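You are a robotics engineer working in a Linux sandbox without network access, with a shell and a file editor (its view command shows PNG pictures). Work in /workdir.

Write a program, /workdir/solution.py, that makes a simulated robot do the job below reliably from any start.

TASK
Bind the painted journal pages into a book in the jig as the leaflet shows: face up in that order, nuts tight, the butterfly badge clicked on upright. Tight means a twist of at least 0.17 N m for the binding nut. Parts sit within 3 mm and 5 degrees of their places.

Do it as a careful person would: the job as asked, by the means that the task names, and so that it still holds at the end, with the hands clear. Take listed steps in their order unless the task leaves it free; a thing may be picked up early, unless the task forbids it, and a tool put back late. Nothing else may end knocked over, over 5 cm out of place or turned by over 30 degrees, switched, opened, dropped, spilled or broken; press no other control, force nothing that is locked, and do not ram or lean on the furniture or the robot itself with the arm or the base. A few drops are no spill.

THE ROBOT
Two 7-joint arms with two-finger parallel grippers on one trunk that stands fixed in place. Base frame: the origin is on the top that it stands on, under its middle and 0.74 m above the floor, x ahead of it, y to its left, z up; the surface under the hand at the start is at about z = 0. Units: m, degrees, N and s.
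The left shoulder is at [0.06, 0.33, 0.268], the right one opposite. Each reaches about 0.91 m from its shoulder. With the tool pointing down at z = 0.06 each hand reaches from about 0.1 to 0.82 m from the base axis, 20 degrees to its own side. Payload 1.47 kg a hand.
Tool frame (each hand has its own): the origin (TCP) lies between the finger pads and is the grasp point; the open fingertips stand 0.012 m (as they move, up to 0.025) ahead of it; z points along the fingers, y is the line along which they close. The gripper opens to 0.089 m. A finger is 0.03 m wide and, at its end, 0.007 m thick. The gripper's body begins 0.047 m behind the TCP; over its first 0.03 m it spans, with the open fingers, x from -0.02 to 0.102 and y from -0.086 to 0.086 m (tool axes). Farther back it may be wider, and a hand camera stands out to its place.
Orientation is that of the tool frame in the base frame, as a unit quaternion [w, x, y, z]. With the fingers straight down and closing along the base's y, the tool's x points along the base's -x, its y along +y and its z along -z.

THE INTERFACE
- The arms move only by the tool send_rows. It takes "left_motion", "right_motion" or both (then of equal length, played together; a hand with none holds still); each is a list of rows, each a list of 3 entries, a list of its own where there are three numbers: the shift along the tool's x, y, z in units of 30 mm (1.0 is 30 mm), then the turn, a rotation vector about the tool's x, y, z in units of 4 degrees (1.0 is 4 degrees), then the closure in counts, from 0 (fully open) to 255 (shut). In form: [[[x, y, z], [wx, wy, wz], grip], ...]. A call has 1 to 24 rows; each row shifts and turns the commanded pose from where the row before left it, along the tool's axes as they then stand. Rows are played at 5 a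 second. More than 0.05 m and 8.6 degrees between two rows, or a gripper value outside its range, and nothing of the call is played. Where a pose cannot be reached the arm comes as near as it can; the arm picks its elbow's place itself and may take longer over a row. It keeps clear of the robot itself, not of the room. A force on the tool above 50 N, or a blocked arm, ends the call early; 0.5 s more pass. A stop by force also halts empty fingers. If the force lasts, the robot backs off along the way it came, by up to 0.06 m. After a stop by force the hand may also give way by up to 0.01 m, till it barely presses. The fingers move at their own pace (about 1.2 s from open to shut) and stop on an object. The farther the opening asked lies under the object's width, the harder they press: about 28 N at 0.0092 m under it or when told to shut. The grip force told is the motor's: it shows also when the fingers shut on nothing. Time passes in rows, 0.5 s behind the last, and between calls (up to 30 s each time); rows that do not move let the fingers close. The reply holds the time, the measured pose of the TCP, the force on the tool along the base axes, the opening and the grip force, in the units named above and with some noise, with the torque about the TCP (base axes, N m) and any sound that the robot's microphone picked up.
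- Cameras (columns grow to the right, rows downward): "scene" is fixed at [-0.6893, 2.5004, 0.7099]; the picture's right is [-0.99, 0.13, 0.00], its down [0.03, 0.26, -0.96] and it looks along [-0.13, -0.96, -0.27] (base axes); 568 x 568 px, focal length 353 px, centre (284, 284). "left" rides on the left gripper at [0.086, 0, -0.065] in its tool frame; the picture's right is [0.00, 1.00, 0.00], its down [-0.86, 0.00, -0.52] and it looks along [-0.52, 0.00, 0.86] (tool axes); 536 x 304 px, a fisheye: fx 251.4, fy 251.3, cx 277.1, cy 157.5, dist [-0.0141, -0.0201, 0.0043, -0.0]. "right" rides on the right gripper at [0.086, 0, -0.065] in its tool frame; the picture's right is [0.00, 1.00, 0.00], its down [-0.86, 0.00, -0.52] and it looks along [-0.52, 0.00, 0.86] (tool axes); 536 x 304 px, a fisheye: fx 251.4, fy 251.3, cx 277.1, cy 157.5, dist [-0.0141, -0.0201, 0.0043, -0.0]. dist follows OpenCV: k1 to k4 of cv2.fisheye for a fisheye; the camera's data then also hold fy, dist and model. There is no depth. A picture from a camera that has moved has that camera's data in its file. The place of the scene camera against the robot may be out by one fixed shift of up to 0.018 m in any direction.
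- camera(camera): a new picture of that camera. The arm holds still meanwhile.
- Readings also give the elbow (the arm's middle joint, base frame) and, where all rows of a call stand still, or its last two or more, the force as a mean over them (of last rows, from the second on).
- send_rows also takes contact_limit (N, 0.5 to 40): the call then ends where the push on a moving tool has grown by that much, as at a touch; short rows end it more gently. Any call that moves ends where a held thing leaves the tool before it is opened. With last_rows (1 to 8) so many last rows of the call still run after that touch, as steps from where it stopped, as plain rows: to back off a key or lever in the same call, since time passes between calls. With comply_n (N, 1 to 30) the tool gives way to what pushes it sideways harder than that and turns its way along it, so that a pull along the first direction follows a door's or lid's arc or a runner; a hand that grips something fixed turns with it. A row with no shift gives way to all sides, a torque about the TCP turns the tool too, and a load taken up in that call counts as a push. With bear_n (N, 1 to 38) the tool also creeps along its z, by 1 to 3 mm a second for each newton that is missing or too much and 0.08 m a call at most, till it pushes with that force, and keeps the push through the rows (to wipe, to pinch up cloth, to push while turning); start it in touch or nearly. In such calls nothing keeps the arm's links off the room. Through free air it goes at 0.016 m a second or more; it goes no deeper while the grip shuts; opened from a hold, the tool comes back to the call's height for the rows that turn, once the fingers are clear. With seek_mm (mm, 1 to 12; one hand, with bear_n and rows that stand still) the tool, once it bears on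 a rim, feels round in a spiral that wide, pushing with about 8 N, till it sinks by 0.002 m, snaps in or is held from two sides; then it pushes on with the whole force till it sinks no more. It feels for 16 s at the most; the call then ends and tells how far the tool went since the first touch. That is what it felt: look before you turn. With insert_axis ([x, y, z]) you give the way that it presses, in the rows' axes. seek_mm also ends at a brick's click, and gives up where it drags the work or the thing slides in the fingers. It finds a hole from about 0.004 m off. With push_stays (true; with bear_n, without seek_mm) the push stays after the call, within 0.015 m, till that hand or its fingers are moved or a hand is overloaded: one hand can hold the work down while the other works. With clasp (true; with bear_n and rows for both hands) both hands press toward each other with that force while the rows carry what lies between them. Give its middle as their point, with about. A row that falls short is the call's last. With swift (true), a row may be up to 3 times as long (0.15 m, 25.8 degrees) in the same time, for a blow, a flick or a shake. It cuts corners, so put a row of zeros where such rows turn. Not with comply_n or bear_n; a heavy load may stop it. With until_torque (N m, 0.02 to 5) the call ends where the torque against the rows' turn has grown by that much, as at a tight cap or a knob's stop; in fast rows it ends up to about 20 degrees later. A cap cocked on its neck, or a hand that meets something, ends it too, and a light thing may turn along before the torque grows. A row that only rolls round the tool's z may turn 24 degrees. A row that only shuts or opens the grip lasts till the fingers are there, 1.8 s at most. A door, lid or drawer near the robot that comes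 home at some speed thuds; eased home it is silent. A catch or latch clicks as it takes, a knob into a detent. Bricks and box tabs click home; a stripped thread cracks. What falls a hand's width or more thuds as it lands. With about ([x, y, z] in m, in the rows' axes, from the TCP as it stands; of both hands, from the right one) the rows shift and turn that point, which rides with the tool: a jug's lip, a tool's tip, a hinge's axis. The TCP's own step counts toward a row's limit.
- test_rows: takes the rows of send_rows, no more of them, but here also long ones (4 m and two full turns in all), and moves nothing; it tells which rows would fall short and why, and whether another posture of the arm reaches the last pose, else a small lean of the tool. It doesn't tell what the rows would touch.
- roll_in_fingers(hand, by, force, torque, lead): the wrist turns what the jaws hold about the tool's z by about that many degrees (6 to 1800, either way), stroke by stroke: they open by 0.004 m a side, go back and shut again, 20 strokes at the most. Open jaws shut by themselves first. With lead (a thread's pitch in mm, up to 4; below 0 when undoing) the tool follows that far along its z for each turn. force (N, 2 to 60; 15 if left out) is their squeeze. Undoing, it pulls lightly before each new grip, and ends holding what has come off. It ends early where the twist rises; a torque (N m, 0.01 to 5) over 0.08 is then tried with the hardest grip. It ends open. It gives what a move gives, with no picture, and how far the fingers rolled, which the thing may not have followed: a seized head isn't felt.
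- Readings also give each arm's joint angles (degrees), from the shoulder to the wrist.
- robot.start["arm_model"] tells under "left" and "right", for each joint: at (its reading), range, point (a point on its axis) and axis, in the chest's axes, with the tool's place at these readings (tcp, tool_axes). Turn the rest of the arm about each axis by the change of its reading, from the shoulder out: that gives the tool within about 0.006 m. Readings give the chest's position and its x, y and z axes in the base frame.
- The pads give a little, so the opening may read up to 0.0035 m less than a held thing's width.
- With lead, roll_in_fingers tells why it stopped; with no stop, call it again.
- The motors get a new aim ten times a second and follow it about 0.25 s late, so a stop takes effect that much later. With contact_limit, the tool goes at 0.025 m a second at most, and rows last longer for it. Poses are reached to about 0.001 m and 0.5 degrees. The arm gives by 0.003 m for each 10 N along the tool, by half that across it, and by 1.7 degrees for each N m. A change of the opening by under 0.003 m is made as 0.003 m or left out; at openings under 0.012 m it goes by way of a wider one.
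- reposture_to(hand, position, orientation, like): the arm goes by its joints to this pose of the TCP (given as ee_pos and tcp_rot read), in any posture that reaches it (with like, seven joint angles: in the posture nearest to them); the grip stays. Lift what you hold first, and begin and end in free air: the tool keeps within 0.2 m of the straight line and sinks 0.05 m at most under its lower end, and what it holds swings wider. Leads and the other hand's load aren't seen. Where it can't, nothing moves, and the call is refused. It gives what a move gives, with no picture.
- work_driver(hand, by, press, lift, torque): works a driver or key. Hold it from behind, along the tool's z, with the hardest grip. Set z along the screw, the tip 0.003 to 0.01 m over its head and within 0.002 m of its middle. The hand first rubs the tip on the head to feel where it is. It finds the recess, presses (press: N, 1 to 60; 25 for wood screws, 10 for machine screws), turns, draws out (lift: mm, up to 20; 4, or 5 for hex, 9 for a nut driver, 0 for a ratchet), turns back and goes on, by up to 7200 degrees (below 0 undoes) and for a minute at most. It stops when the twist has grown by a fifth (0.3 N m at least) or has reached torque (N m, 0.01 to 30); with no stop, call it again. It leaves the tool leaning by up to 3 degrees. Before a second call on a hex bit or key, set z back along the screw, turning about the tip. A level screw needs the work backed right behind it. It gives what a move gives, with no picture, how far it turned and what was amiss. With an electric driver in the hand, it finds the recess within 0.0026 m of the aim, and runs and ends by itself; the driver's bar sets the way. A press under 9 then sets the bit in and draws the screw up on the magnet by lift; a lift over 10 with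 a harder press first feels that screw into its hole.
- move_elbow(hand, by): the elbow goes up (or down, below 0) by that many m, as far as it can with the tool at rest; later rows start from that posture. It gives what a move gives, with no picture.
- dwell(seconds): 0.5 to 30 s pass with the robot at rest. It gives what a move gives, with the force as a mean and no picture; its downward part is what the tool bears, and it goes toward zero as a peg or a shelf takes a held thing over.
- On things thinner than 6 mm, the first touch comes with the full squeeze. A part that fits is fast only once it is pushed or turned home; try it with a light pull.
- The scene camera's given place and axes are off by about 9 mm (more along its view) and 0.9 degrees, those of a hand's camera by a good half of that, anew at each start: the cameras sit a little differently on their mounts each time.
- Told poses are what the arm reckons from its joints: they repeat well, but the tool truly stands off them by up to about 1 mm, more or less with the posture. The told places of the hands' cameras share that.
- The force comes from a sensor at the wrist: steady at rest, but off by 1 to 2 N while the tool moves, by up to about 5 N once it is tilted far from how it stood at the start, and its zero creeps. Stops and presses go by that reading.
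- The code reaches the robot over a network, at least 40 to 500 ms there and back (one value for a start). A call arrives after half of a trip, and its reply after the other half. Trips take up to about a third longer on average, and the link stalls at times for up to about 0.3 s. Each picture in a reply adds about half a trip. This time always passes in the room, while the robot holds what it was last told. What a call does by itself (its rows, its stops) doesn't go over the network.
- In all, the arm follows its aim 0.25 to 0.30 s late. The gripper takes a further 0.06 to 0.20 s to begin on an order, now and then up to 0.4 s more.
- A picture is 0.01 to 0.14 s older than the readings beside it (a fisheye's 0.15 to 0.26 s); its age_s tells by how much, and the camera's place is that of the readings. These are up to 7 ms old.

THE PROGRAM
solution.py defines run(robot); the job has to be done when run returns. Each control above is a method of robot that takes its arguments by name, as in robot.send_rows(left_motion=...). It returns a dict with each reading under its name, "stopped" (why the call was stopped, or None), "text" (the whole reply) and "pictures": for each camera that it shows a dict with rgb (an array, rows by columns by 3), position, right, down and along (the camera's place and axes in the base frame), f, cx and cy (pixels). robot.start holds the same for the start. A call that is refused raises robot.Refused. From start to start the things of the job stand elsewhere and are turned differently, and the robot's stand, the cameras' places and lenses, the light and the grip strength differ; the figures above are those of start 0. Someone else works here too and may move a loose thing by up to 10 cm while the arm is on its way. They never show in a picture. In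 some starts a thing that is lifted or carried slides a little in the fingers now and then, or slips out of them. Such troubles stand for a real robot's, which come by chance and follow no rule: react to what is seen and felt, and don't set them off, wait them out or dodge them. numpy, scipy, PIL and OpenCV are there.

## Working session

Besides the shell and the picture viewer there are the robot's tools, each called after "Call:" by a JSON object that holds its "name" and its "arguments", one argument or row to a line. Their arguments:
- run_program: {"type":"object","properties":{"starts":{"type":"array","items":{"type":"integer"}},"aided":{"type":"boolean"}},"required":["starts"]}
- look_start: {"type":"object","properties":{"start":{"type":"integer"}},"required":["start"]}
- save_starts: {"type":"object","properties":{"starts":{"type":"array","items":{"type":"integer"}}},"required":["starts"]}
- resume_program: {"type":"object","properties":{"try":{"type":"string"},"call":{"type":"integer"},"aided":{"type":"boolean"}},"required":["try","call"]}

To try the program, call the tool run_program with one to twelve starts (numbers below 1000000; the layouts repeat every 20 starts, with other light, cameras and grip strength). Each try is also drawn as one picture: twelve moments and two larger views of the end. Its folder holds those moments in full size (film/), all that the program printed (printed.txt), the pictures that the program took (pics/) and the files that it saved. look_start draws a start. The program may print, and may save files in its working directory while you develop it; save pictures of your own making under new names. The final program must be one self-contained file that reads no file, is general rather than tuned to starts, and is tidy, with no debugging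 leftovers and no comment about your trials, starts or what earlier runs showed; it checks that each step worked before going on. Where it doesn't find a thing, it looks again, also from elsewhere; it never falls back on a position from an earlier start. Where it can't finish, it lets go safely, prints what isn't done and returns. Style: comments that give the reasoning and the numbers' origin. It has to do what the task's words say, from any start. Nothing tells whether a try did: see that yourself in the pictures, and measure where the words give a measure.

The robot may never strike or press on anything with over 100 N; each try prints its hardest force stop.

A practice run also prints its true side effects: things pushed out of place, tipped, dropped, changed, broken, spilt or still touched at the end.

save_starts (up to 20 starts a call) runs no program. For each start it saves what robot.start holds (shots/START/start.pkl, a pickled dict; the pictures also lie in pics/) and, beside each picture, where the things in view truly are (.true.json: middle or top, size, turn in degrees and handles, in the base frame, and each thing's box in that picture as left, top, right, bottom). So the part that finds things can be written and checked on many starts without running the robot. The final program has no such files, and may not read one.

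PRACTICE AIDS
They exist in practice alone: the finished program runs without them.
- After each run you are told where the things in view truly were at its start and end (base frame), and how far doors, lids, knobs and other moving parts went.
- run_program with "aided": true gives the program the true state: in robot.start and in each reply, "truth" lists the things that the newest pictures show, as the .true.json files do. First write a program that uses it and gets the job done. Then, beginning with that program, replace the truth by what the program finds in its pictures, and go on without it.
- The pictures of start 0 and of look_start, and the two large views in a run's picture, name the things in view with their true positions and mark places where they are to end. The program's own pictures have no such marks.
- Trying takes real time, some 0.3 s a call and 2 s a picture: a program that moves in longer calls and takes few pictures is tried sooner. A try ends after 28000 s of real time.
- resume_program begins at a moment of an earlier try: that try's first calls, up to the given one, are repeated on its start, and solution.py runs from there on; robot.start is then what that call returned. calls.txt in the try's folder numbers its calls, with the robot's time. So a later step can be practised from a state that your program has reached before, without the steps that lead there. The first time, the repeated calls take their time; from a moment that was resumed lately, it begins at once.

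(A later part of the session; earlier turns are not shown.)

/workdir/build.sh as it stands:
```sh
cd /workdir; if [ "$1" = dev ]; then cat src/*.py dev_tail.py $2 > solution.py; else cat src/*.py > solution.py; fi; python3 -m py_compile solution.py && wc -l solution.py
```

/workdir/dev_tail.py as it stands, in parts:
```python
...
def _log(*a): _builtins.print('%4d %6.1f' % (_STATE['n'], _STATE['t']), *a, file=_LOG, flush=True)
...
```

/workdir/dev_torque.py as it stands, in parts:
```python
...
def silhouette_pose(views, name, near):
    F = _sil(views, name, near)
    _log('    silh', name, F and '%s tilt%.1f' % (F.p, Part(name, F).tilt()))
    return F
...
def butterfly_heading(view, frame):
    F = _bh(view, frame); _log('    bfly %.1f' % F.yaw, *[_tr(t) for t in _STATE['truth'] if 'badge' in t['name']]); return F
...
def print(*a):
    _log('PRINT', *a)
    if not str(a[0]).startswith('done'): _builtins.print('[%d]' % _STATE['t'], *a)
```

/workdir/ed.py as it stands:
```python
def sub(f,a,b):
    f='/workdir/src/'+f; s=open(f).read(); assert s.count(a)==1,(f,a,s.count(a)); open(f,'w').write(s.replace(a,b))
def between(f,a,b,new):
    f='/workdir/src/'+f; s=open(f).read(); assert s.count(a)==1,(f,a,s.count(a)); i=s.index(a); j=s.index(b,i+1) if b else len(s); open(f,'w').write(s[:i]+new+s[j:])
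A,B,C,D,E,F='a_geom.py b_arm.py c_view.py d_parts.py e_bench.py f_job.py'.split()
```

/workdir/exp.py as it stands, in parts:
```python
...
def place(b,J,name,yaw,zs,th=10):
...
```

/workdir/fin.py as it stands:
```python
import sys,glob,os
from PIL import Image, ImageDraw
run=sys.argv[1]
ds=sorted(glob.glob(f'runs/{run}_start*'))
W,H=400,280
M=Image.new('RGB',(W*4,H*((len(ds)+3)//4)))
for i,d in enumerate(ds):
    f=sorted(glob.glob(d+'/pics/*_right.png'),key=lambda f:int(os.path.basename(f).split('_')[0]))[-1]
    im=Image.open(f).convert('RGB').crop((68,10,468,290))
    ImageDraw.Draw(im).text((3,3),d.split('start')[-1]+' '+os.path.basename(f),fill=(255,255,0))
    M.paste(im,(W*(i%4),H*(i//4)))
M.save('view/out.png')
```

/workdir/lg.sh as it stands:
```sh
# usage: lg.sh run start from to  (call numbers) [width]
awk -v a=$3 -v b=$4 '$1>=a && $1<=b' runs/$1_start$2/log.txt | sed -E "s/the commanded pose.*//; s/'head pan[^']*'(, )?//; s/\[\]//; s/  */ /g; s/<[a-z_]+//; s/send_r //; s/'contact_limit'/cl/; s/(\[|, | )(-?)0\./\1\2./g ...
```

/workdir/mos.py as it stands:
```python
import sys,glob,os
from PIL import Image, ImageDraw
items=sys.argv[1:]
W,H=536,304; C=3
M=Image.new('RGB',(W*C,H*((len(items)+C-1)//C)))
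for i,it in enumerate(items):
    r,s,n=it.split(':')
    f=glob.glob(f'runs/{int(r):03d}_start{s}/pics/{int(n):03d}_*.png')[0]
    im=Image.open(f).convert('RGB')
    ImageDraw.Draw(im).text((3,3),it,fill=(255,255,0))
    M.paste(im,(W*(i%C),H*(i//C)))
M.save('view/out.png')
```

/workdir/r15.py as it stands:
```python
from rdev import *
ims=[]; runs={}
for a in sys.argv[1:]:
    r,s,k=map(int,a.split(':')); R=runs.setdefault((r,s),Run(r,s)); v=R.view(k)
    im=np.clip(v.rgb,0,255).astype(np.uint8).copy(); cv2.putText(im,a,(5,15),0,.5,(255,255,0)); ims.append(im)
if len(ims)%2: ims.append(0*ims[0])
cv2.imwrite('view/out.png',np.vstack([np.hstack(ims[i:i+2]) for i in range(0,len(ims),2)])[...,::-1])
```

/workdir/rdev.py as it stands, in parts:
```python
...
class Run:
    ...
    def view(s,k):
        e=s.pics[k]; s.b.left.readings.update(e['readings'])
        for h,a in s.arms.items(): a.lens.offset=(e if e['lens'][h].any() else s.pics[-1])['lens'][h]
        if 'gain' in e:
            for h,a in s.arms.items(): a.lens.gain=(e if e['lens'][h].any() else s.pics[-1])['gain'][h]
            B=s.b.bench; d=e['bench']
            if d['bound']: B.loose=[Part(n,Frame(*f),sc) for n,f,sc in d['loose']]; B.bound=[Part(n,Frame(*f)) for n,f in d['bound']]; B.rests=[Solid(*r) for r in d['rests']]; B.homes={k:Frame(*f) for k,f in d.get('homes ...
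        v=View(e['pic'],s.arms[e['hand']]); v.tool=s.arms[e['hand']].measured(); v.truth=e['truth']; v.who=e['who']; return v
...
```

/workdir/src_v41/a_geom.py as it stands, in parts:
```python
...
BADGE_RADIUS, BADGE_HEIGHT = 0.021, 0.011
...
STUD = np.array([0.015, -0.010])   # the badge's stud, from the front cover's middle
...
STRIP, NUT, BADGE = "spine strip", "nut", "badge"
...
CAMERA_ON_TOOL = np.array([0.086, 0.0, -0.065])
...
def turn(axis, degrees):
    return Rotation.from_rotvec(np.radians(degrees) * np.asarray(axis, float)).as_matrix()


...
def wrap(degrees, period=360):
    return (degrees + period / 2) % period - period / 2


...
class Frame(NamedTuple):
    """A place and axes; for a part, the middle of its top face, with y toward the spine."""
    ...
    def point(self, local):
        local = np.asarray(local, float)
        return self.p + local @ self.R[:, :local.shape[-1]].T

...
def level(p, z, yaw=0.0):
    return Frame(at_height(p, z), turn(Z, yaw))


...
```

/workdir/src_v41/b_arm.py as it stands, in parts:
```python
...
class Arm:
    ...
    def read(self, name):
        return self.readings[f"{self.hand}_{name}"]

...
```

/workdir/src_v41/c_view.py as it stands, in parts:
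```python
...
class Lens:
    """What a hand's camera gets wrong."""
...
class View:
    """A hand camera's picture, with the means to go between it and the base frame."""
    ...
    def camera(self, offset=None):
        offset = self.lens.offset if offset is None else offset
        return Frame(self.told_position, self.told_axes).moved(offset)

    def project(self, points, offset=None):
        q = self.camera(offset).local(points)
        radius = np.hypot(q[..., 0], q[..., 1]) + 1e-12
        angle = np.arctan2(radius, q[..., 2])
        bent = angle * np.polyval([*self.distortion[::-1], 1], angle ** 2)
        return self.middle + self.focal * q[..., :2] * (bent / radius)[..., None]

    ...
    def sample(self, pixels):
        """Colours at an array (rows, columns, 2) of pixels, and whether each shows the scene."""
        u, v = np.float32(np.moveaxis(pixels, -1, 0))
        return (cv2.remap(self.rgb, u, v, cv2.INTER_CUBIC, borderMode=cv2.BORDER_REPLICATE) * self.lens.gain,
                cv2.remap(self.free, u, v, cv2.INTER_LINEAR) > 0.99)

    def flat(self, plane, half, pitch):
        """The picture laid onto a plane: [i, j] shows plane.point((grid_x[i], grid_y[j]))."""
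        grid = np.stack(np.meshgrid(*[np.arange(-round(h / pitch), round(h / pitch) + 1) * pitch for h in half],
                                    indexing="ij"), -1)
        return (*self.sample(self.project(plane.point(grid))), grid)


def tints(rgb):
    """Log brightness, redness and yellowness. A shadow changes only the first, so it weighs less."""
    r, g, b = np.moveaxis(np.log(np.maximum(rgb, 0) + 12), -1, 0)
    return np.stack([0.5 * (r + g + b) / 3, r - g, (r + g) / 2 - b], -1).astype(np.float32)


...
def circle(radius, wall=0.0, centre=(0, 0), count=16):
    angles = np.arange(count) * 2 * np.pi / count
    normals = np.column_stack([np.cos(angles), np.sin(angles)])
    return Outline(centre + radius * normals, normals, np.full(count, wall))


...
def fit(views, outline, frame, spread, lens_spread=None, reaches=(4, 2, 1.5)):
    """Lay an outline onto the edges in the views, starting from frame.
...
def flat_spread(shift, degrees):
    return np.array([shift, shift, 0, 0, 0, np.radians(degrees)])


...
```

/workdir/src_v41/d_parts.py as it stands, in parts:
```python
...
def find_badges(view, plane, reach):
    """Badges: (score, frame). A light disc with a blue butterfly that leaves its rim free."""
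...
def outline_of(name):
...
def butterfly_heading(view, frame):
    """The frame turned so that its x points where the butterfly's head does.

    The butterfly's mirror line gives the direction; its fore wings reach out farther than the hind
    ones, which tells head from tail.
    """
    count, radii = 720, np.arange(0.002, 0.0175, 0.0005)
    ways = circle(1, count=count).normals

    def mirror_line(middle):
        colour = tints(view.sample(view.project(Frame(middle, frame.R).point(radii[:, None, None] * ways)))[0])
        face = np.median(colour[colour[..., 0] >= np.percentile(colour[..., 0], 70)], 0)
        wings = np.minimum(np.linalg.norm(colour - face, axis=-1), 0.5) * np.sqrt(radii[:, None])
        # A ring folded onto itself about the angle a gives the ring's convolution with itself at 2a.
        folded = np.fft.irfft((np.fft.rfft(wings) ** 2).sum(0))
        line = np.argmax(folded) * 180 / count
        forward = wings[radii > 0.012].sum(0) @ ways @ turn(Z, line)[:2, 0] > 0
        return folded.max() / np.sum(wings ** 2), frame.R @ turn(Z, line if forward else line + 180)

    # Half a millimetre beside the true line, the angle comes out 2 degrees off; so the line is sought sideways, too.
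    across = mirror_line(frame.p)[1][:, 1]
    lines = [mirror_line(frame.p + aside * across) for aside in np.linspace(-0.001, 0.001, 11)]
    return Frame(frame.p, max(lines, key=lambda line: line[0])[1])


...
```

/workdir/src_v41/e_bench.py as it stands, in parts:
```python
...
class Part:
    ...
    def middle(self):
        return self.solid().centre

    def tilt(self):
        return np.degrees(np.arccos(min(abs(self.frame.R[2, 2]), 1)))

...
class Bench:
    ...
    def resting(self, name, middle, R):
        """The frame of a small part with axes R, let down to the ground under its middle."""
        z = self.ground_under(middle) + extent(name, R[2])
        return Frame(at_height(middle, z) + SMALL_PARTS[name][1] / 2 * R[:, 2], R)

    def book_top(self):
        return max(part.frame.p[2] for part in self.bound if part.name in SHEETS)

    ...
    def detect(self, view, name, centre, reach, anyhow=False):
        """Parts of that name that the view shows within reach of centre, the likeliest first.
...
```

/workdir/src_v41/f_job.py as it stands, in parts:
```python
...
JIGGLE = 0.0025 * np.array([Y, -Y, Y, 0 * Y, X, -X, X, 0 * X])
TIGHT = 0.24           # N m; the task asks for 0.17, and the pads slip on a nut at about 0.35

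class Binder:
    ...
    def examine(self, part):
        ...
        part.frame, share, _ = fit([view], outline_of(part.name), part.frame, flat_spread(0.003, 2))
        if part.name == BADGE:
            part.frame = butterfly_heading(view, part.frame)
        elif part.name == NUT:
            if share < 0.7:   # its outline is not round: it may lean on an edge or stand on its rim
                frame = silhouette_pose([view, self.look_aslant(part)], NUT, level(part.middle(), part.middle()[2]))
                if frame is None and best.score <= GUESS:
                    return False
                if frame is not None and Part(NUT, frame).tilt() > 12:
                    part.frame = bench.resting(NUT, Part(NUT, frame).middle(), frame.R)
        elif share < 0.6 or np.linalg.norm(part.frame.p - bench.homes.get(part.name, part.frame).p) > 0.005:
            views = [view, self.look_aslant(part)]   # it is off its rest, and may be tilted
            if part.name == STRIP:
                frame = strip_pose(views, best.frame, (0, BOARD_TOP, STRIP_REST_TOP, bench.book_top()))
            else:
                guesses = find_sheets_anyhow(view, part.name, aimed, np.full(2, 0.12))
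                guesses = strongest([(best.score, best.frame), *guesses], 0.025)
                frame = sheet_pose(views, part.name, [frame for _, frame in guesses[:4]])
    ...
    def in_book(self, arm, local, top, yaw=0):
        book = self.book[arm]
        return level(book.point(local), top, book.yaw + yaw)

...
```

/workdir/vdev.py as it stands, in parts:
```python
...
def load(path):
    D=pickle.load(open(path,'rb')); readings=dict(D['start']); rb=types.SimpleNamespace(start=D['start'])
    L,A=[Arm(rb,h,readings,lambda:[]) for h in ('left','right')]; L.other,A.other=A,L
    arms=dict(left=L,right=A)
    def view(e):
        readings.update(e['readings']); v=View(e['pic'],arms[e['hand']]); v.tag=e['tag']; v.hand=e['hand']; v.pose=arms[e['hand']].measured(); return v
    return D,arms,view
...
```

```bash
cd /workdir; cat rdev.py; sh lg.sh 042 1002 385 405 170;  sh lg.sh 042 1002 470 490 170
```

```text
import pickle,glob,sys,types,json,time
exec(''.join(open(f).read() for f in sorted(glob.glob('/workdir/src/*.py'))))
np.set_printoptions(precision=4,suppress=True,linewidth=190)
exec(open('/workdir/vdev.py').read().split("def sid(f)")[1].split('\n',1)[1].replace('def cal(','def _cal('))
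class Run:
    def __init__(s,run,start):
        s.D=pickle.load(open(f'/workdir/runs/{run:03d}_start{start}/data.pkl','rb')); s.pics=s.D['pics']
        s.b=Binder(types.SimpleNamespace(start=s.D['start'])); s.arms=dict(left=s.b.left,right=s.b.right)
        if s.D['jig']: s.b.bench.jig=Frame(*s.D['jig']); s.b.book={s.arms[h]:Frame(*f) for h,f in s.D['book'].items() if f}; s.b.bench.bound=[Part('back cover',level(s.D['jig'][0],.032))]
    def view(s,k):
        e=s.pics[k]; s.b.left.readings.update(e['readings'])
        for h,a in s.arms.items(): a.lens.offset=(e if e['lens'][h].any() else s.pics[-1])['lens'][h]
        if 'gain' in e:
            for h,a in s.arms.items(): a.lens.gain=(e if e['lens'][h].any() else s.pics[-1])['gain'][h]
            B=s.b.bench; d=e['bench']
            if d['bound']: B.loose=[Part(n,Frame(*f),sc) for n,f,sc in d['loose']]; B.bound=[Part(n,Frame(*f)) for n,f in d['bound']]; B.rests=[Solid(*r) for r in d['rests']]; B.homes={k:Frame(*f) for k,f in d.get('homes',{}).items()}
        v=View(e['pic'],s.arms[e['hand']]); v.tool=s.arms[e['hand']].measured(); v.truth=e['truth']; v.who=e['who']; return v
def tr(v,name): return [t for t in v.truth if name in t['name']]
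def edges_img(v,outline,F,reach=2,sc=2.5):
    local,target,across,w,free=find_edges(v,outline,F,v.lens.offset,reach); px=v.project(F.point(local))
    big=cv2.resize(np.clip(v.rgb*(.6+.4*v.free[...,None]),0,255).astype(np.uint8),None,fx=sc,fy=sc,interpolation=cv2.INTER_CUBIC)
    for p,t,ww,f in zip(px,target,w,free):
        if not f: continue
        q=lambda p:tuple(int(round(x)) for x in (p+.5)*sc-.5)
        cv2.circle(big,q(p),1,(0,255,0),-1)
        if ww>.3: cv2.line(big,q(p),q(p+(t-p)*6),(0,0,255),1)
    return big
 385 529.2 press<> r [.2862 .0328 .1106] w .0 F [-.4 .5 -.4] 
 385 529.2 PRINT done: lay the spine strip on the posts
 386 530.5 look_at r [.2862 .0333 .1998] w .0 F [-.4 .4 -.4] 
 387 531.9 look_at repost r [.2119 .0849 .2002] w .0 F [-.7 .3 -.3] [56 -4 5 127 24 58 -102] 
 389 533.5 look_at r [.2133 .0842 .0809] w .0 F [-.7 .1 -.3] 
 390 535.6 look_at r [.2128 .0839 .0805] w .0884 F [-.5 .3 -.5] 
 392 536.7 look_at camera right #55
 392 536.7 fit examine [.1613 .1124 .011 ] y0.0 tilt0.0 sh0.59 | TRUE bindin [.161 .113 .006] y108.0 t0 z[.0 .011]
 393 538.4 look_at r [.2127 .084 .2005] w .0884 F [-.8 .6 -.2] 
 394 540.5 look_at repost r [.2568 .1607 .1998] w .0884 F [-.9 .3 -.6] [54 12 8 108 21 61 -100] 
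 396 542.7 look_at r [.2571 .1615 .0812] w .0884 F [-.9 .3 -.3] 
 398 543.8 look_at camera right #56
 398 543.8 silh nut None
 399 545.5 carry r [.2569 .161 .2] w .0884 F [-.9 .2 -.3] 
 400 548.6 carry repost r [.2799 -.5749 .3003] w .0884 F [-.7 .5 -.3] [-50 -30 1 133 1 77 -94] 
 402 549.5 carry r [.2801 -.5748 .3003] w .0884 F [-.5 .7 -.3] 
 403 557.8 carry repost r [.1528 .1129 .2006] w .0884 F [-.6 .4 -.2] [73 -1 5 123 0 58 -102] 
 405 559.3 carry r [.1536 .112 .0633] w .0884 F [-.2 .5 .0] 
 470 799.1 look_at repost r [.3558 -.1904 .2001] w .0 F [.1 .6 .0] [34 -34 2 156 -22 52 78] 
 472 800.5 look_at r [.3564 -.1891 .0893] w .0 F [.0 .7 -.3] 
 473 802.6 look_at r [.3564 -.1893 .0892] w .0884 F [-.1 .6 .0] 
 475 803.7 look_at camera right #62
 475 803.7 fit examine [ .4067 -.2189 .02 ] y0.0 tilt0.0 sh0.62 | TRUE bindin [.406 -.219 .015] y68.0 t0 z[.009 .02]
 476 805.5 look_at r [.356 -.1897 .2002] w .0884 F [-.1 .9 -.1] 
 477 808.0 look_at repost r [.4011 -.3258 .2005] w .0884 F [-.9 .7 -.4] [41 -50 -46 158 -34 47 -7] 
 479 809.4 look_at r [.4011 -.3261 .0897] w .0884 F [-.9 1.2 -.5] 
 481 810.5 look_at camera right #63
 481 810.5 silh nut None
 482 812.8 carry r [.4005 -.326 .2005] w .0884 F [-1.0 .4 -.1] 
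 483 815.4 carry repost r [.4061 -.2192 .2001] w .0884 F [-1.1 .4 -.3] [19 -19 -1 141 -1 58 -12] 
 485 817.1 carry r [.4065 -.2196 .0721] w .0884 F [-.5 .3 -.4] 
 487 818.2 check_still_there camera right #64
 488 821.1 carry r [.4067 -.2186 .0511] w .04 F [-.6 .3 -.3] 
 489 822.7 carry r {cl: 5} [.407 -.2189 .036] w .04 F [-.7 .2 -.1] 
 490 824.2 carry r [.407 -.2189 .0361] w .0237 F [-.6 .4 -.1] 
```

```bash
cd /workdir; cat > r35.py <<'EOF'
import sys; sys.argv=['x']
exec(open('rdev.py').read())
from PIL import Image
def cleanview(R,k,run,start,n):
    """a picture of a clean run, with lens and masks from dev picture k"""
    R.view(k); f=glob.glob(f'runs/{run:03d}_start{start}/pics/{n:03d}_*.png')[0]
    pic=json.load(open(f[:-3]+'json')); pic['rgb']=np.array(Image.open(f).convert('RGB'))
    arm=R.arms[f.split('_')[-1][:-4]]
    axes=np.array([pic['right'],pic['down'],pic['along']]).T
    ct=np.array([[0,1,0],[-.857,0,-.515],[-.515,0,.857]]).T
    Rt=axes@ct.T; u,_,vt=np.linalg.svd(Rt); Rt=u@vt
    x,y,z,w=Rotation.from_matrix(Rt).as_quat()
    arm.readings[arm.hand+'_tcp_rot']=[w,x,y,z]; arm.readings[arm.hand+'_ee_pos']=np.array(pic['position'])-Rt@CAMERA_ON_TOOL
    return View(pic,arm)
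if __name__=='__main__':
  R=Run(42,1002); b=R.b
  for n1,n2 in ((444,450),(466,472)):
    v1=cleanview(R,55,41,1002,n1); v2=cleanview(R,56,41,1002,n2)
    seen=b.bench.detect(v1,NUT,np.array([.161,.113,.011]),.12,anyhow=True); print([(p.frame.p,round(p.score,2)) for p in seen])
    p=seen[0]; p.frame=b.bench.resting(NUT,p.frame.p,np.eye(3))
    p.frame,share,_=fit([v1],outline_of(NUT),p.frame,flat_spread(.003,2)); print(p.frame.p,share)
    F=silhouette_pose([v1,v2],NUT,level(p.middle(),p.middle()[2])); print(F and (F.p,Part(NUT,F).tilt()))
  R=Run(42,1001); b=R.b; k=len(R.pics)-1
  k=[i for i,e in enumerate(R.pics) if e['n']==592][0]
  for n in (603,621,627,644):
    v=cleanview(R,k,41,1001,n); place=b.in_book(b.right,STUD,b.bench.book_top()+BADGE_HEIGHT)
    found=find_badges(v,place,np.full(2,.008)); print(n,[(round(s,2),f.p-place.p) for s,f in found])
    if found:
        fr=fit([v],outline_of(BADGE),max(found,key=lambda i:i[0])[1],flat_spread(.002,1))[0]; print('   ',fr.p-place.p,butterfly_heading(v,fr).yaw,place.yaw)
EOF
python3 r35.py
```

```text
[(array([0.162, 0.113, 0.011]), np.float32(1.73))]
[0.1621 0.1132 0.011 ] 0.6516659259796143
(array([0.1617, 0.1141, 0.0113]), np.float64(15.000000000000018))
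[(array([0.162, 0.113, 0.011]), np.float32(1.67))]
[0.1621 0.1127 0.011 ] 0.5600159168243408
None
603 [(np.float32(1.58), array([-0.001, -0.001,  0.   ]))]
    [-0.001  -0.0007  0.    ] -0.48731151624610825 0.013300539945067198
621 [(np.float32(1.58), array([-0.   ,  0.001,  0.   ]))]
    [0.0001 0.0009 0.    ] -0.2383056231882662 0.013300539945067198
627 [(np.float32(1.57), array([-0.   ,  0.001,  0.   ]))]
    [-0.0002  0.0005  0.    ] -0.2384529915850722 0.013300539945067198
644 [(np.float32(1.57), array([0.001, 0.001, 0.   ]))]
    [0.0007 0.0009 0.    ] -0.48806640378401495 0.013300539945067198
```

```bash
cd /workdir; cat > r36.py <<'EOF'
__name__='m'
exec(open('r35.py').read())
R=Run(42,1001); b=R.b
k=[i for i,e in enumerate(R.pics) if e['n']==592][0]
rng=np.random.default_rng(0)
for n in (621,627):
    v=cleanview(R,k,41,1001,n); place=b.in_book(b.right,STUD,b.bench.book_top()+BADGE_HEIGHT); off=v.lens.offset.copy(); out=[]
    for i in range(150):
        v.lens.offset=off+rng.normal(size=6)*[.0003,.0003,.0003,.002,.002,.002]
        found=find_badges(v,place,np.full(2,.008))
        if not found: out.append('NF'); continue
        fr,sh,_=fit([v],outline_of(BADGE),max(found,key=lambda i:i[0])[1],flat_spread(.002,1))
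        y=butterfly_heading(v,fr).yaw
        out.append('%.1f'%y if abs(y)<2 else '!!%.1f %s %.2f'%(y,fr.p-place.p,sh))
    print(n,*out)
EOF
python3 r36.py; sed -n 553,572p runs/041_start1001/calls.txt
```

```text
621 -0.5 -0.5 !!179.8 [0.0006 0.0015 0.    ] 0.66 -0.5 -0.5 -0.2 -0.5 -0.7 -0.5 -0.5 -0.5 -0.5 -0.5 -0.2 -0.5 -0.5 -0.5 -0.5 -0.5 -0.5 -0.2 -0.5 -0.5 !!179.5 [0.0003 0.0014 0.    ] 0.60 !!179.5 [0.0004 0.0007 0.    ] 0.70 -0.2 -0.5 -0.2 -0.5 -0.5 -0.5 -0.2 -0.2 -0.5 -0.5 -0.5 -0.2 -0.2 -0.5 -0.5 -0.5 -0.5 -0.5 -0.5 -0.2 -0.5 -0.5 -0.2 -0.5 !!179.5 [0.0005 0.0012 0.    ] 0.62 -0.5 -0.2 !!179.5 [0.0004 0.0005 0.    ] 0.47 -0.5 -0.2 -0.2 -0.5 -0.5 !!179.8 [0.0004 0.0001 0.    ] 0.70 -0.5 -0.2 -0.5 -0.5 -0.5 !!179.5 [0.0004 0.0011 0.    ] 0.70 -0.2 !!179.5 [0.0004 0.0002 0.    ] 0.56 -0.7 0.0 -0.5 -0.2 -0.2 -0.7 -0.5 -0.5 -0.2 -0.2 -0.2 !!179.5 [0.0003 0.0008 0.    ] 0.72 -0.7 -0.2 -0.5 -0.5 -0.5 -0.2 -0.2 -0.5 -0.2 -0.5 -0.2 -0.2 -0.2 !!-180.0 [0.0002 0.0007 0.    ] 0.68 -0.5 -0.2 -0.5 -0.2 !!179.5 [0.0001 0.001  0.    ] 0.62 -0.2 -0.2 !!179.5 [0.0012 0.0006 0.    ] 0.54 -0.2 -0.2 -0.5 -0.5 -0.5 -0.5 -0.5 !!179.8 [-0.0005  0.0006  0.    ] 0.74 -0.5 -0.5 -0.5 -0.5 -0.2 -0.5 -0.2 -0.5 -0.5 -0.2 -0.5 -0.5 -0.5 -0.5 -0.2 -0.2 -0.5 !!179.3 [-0.0003  0.001   0.    ] 0.66 -0.2 -0.7 -0.7 -0.5 !!179.5 [0.0001 0.0007 0.    ] 0.70 -0.5 -0.5 !!179.5 [0.0005 0.0009 0.    ] 0.68 -0.5 -0.2 -0.5 -0.5 !!179.8 [0.0002 0.001  0.    ] 0.70 -0.5 -0.5 -0.5 !!179.5 [-0.0006  0.0012  0.    ] 0.66 -0.2 -0.5 -0.5 -0.5 -0.2 -0.5
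627 -0.2 -0.2 -0.5 -0.5 -0.2 -0.2 !!179.8 [0.0007 0.0001 0.    ] 0.54 -0.2 -0.5 -0.5 -0.5 -0.2 -0.2 -0.2 -0.2 -0.5 -0.5 -0.5 -0.2 -0.5 -0.5 -0.5 -0.2 -0.5 -0.5 -0.5 -0.5 -0.2 -0.5 -0.2 -0.5 -0.5 -0.5 -0.5 !!179.3 [-0.0002  0.0001  0.    ] 0.58 -0.2 -0.5 -0.2 -0.5 -0.5 -0.2 -0.5 0.0 -0.5 -0.5 -0.2 -0.2 -0.5 -0.2 -0.2 !!-180.0 [0.0004 0.0012 0.    ] 0.60 -0.2 -0.5 0.0 -0.5 -0.5 0.0 -0.7 -0.2 -0.2 -0.2 -0.5 -0.2 -0.2 -0.5 -0.2 -0.2 -0.5 -0.2 -0.7 -0.2 -0.2 0.0 -0.5 -0.2 -0.5 -0.5 -0.5 -0.2 -0.5 -0.2 -0.5 -0.2 -0.5 -0.2 -0.5 -0.5 -0.2 -0.5 -0.7 -0.2 -0.2 -0.2 -0.2 -0.2 -0.2 -0.5 -0.2 -0.2 -0.2 -0.2 -0.2 -0.2 -0.2 -0.5 -0.2 -0.5 -0.5 -0.2 -0.5 -0.5 -0.5 -0.5 !!179.8 [-0.0001  0.0007  0.    ] 0.56 -0.2 -0.2 -0.2 -0.5 -0.2 -0.2 -0.2 -0.5 -0.2 0.0 -0.2 -0.5 -0.2 -0.2 -0.2 -0.2 -0.2 -0.2 -0.5 -0.5 -0.5 -0.7 -0.5 -0.2 -0.5 !!179.8 [0.0001 0.0003 0.    ] 0.52 -0.2 -0.2 -0.5 -0.2 -0.2 -0.2 -0.2 -0.5 -0.2 -0.2
553 1137.2 s send_rows
554 1139.5 s reposture_to
555 1139.8 s test_rows
556 1141.0 s send_rows
557 1143.2 s send_rows
558 1144.2 s send_rows
559 1145.6 s send_rows
560 1148.5 s send_rows
561 1151.2 s send_rows
562 1152.6 s send_rows
563 1154.2 s send_rows
564 1156.5 s reposture_to
565 1156.7 s test_rows
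566 1158.1 s send_rows
567 1160.4 s send_rows
568 1161.7 s dwell
569 1162.0 s camera
570 1163.7 s send_rows
571 1165.0 s reposture_to
572 1165.3 s test_rows
```

```bash
cd /workdir; cat > r37.py <<'EOF'
import sys; sys.argv=['x']
exec(open('rdev.py').read())
import os
out=[]
for d in sorted(glob.glob('runs/0[34]*_start*/data.pkl')):
    run,start=d.split('/')[1].split('_start')
    if int(run)<30: continue
    try: R=Run(int(run),int(start))
    except Exception as e: continue
    for k,e in enumerate(R.pics):
        if not (e['who'].startswith('look_at<examine') or e['who'].startswith('seen_in_book')): continue
        t=[t for t in e['truth'] if 'badge' in t['name']]
        if not t or t[0]['tilt']>3: continue
        t=t[0]; top=np.array([*t['centre'][:2],t['foot_top_z'][1]])
        if np.linalg.norm((np.array(e['pic']['position'])-top)[:2])>.05 or not e['lens'][e['hand']].any(): continue
        try: v=R.view(k)
        except Exception as ex: continue
        f=find_badges(v,level(top,top[2]),np.full(2,.008))
        if not f: print('NF',run,start,k); continue
        fr=fit([v],outline_of(BADGE),max(f,key=lambda i:i[0])[1],flat_spread(.002,1))[0]
        fr=level(fr.p,top[2],t['yaw']+90)
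        rgb,free,grid=v.flat(fr,(.024,.024),.0004)
        out.append(dict(id=(run,start,k),rgb=rgb,free=free,view=(v.told_position,v.told_axes,v.focal,v.middle,v.distortion,v.rgb.astype(np.float16),v.lens.offset.copy(),v.lens.gain.copy()),frame=tuple(fr)))
print(len(out)); pickle.dump(out,open('badges.pkl','wb'))
from PIL import Image
N=16; ims=[np.clip(o['rgb'][::-1,::-1],0,255).astype(np.uint8) for o in out[::max(1,len(out)//96)]][:96]
while len(ims)%N: ims.append(0*ims[0])
Image.fromarray(np.vstack([np.hstack(ims[i:i+N]) for i in range(0,len(ims),N)])).resize((1452,int(1452/N*len(ims)/N))).save('view/out.png')
EOF
timeout 550 python3 r37.py
```

```text
NF 030 120 33
NF 031 154 19
NF 031 154 20
NF 031 154 23
NF 032 149 19
NF 032 154 81
132
```

View /workdir/view/out.png

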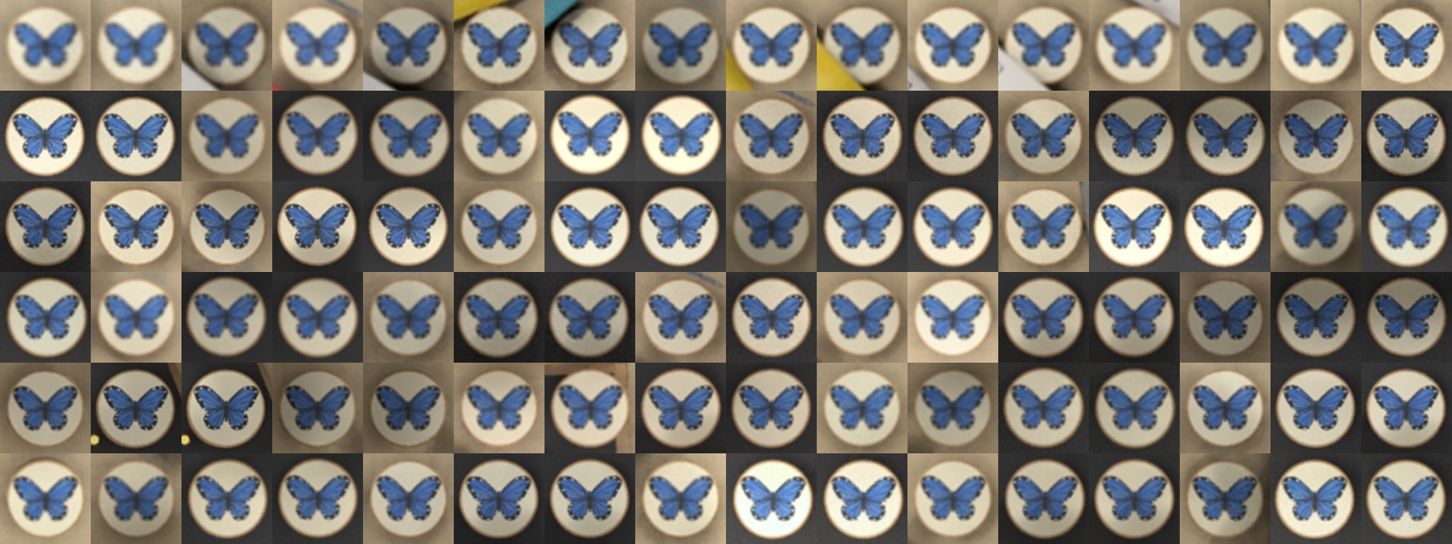

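```bash
cd /workdir; cat > r38.py <<'EOF'
import sys; sys.argv=['x']
exec(open('rdev.py').read())
data=pickle.load(open('badges.pkl','rb'))
def mk(o):
    v=View.__new__(View); v.lens=Lens()
    v.told_position,v.told_axes,v.focal,v.middle,v.distortion,rgb,v.lens.offset,v.lens.gain=o['view']; v.rgb=rgb.astype(np.float32); v.free=np.ones(v.rgb.shape[:2],np.float32); return v
if __name__=='__main__':
  count, radii = 720, np.arange(0.002, 0.0175, 0.0005); ways = circle(1, count=count).normals
  old,new=[],[]
  for o in data:
    v=mk(o); F=Frame(*o['frame'])
    for du in (-.0015,-.0005,0,.0005,.0015):
        pts=radii[:, None, None] * ways
        colour = tints(v.sample(v.project(Frame(F.point([du,0]), F.R).point(pts)))[0])
        face = np.median(colour[colour[..., 0] >= np.percentile(colour[..., 0], 70)], 0)
        wings = np.minimum(np.linalg.norm(colour - face, axis=-1), 0.5) * np.sqrt(radii[:, None])
        w=wings[radii>.012].sum(0); old.append(w@ways[:,0]/w.sum())
        c=np.cov(pts[...,0].ravel(),np.abs(pts[...,1]).ravel(),aweights=(wings**2).ravel()); new.append(c[0,1]/np.sqrt(c[0,0]*c[1,1]))
  for a in (old,new):
    a=np.array(a).reshape(-1,5); print(a.min(0),a.mean(0),a.max(0))
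EOF
python3 r38.py; python3 r15.py 30:120:33 31:154:19 31:154:23 32:149:19 32:154:81 31:154:20
```

```text
[ 0.0604  0.0468  0.016  -0.0269 -0.1338] [0.3946 0.2864 0.2198 0.1497 0.0135] [0.5141 0.4628 0.3981 0.3165 0.1715]
[0.1605 0.23   0.2669 0.3045 0.3777] [0.409  0.4393 0.4525 0.4646 0.4841] [0.4393 0.4663 0.4787 0.4893 0.5047]
```

View /workdir/view/out.png

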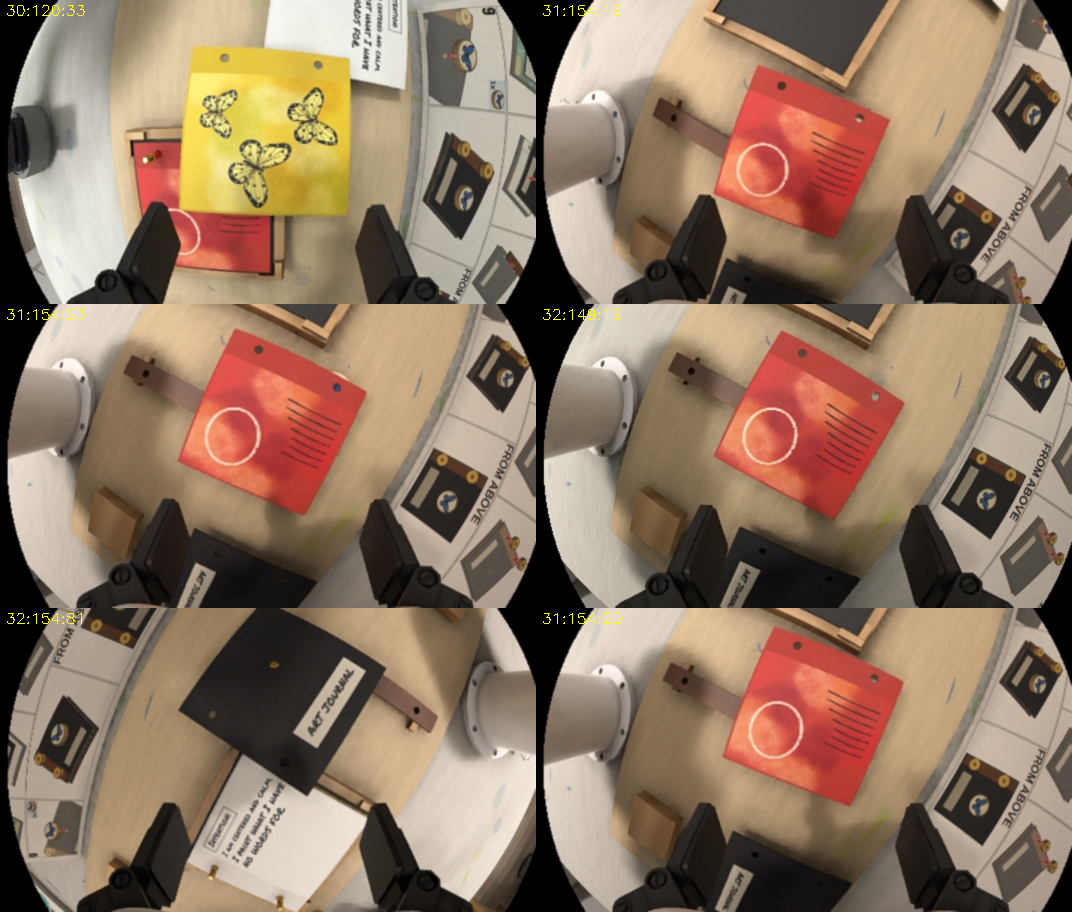

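```bash
cd /workdir; cat > e42.py <<'EOF'
from ed import *
sub(D, '''    The butterfly's mirror line gives the direction; its fore wings reach out farther than the hind
    ones, which tells head from tail.
''', '''    The butterfly's mirror line gives the direction; its wings spread wider toward the head, which
    tells head from tail wherever the badge's middle is taken to be.
''')
sub(D, '''    ways = circle(1, count=count).normals

    def mirror_line(middle):
        colour = tints(view.sample(view.project(Frame(middle, frame.R).point(radii[:, None, None] * ways)))[0])
''', '''    rings = radii[:, None, None] * circle(1, count=count).normals

    def mirror_line(middle):
        colour = tints(view.sample(view.project(Frame(middle, frame.R).point(rings)))[0])
''')
sub(D, '''        forward = wings[radii > 0.012].sum(0) @ ways @ turn(Z, line)[:2, 0] > 0
''', '''        along, aside = (rings.reshape(-1, 2) @ turn(Z, line)[:2, :2]).T
        forward = np.cov(along, np.abs(aside), aweights=wings.ravel() ** 2)[0, 1] > 0
''')
sub(F, 'the pads slip on a nut at about 0.35', 'the pads slip on a nut at about 0.3')
EOF
python3 e42.py; cat > r39.py <<'EOF'
__name__='m'
exec(open('r38.py').read())
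rng=np.random.default_rng(1); err=[]
for o in data:
    v=mk(o); F=Frame(*o['frame'])
    for i in range(6):
        G=level(F.p+[*rng.normal(size=2)*.0005,0],F.p[2]+rng.normal()*.0007,rng.uniform(0,360))
        err.append(wrap(butterfly_heading(v,G).yaw-F.yaw))
err=np.abs(err); print(len(err),np.percentile(err,[50,90,99,100]))
EOF
python3 r39.py; python3 r36.py | tr ' ' '\n' | sort | uniq -c
```

```text
792 [0.2572 0.5892 0.8768 2.3081]
    125 -0.2
    155 -0.5
     12 -0.7
      8 0.0
      1 621
      1 627
```

```bash
cd /workdir; cat > r40.py <<'EOF'
import sys; sys.argv=['x']
exec(open('rdev.py').read())
from collections import Counter
C=Counter()
for d in sorted(glob.glob('runs/0[34]*_start*/data.pkl')):
    run,start=d.split('/')[1].split('_start')
    if int(run)<30: continue
    try: R=Run(int(run),int(start))
    except Exception as e: continue
    for k,e in enumerate(R.pics):
        if not e['who'].startswith('look_at<look_aslant'): continue
        v1=R.view(k-1); b=R.b
        cam=v1.camera().p
        t=[t for t in v1.truth if 'nut' in t['name'] and np.linalg.norm((np.array(t['centre'])-cam)[:2])<.02 and cam[2]-t['centre'][2]<.175]
        if not t: continue
        t=t[0]; v2=R.view(k)
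        seen=b.bench.detect(v1,NUT,np.array(t['centre']),.03,anyhow=True)
        if not seen: continue
        p=seen[0]; p.frame=b.bench.resting(NUT,p.frame.p,np.eye(3))
        p.frame,share,_=fit([v1],outline_of(NUT),p.frame,flat_spread(.003,2))
        F=silhouette_pose([v1,v2],NUT,level(p.middle(),p.middle()[2]))
        C[(t['tilt'],F and round(Part(NUT,F).tilt()))]+=1
print(sorted(C.items(),key=lambda i:(i[0][0],i[0][1] or -1)))
EOF
timeout 550 python3 r40.py
```

```text
[((0, None), 28), ((0, 5), 1), ((0, 10), 1), ((25, 25), 1), ((27, 25), 1), ((27, 30), 1), ((28, 30), 1), ((32, 30), 1), ((37, 35), 1), ((90, 85), 1), ((180, None), 4)]
```

```bash
cd /workdir; cat > e43.py <<'EOF'
from ed import *
sub(F, '''                if frame is not None and Part(NUT, frame).tilt() > 12:
''', '''                if frame is not None and Part(NUT, frame).tilt() > 17:   # on the board's edge it leans by over 22
''')
EOF
python3 e43.py; cat > dev_quiet.py <<'EOF'


def print(*a):
    _log('PRINT', *a)
    if not str(a[0]).startswith('done'): _builtins.print('[%d]' % _STATE['t'], *a)
EOF
sh build.sh dev dev_quiet.py
```

```text
2274 solution.py
```

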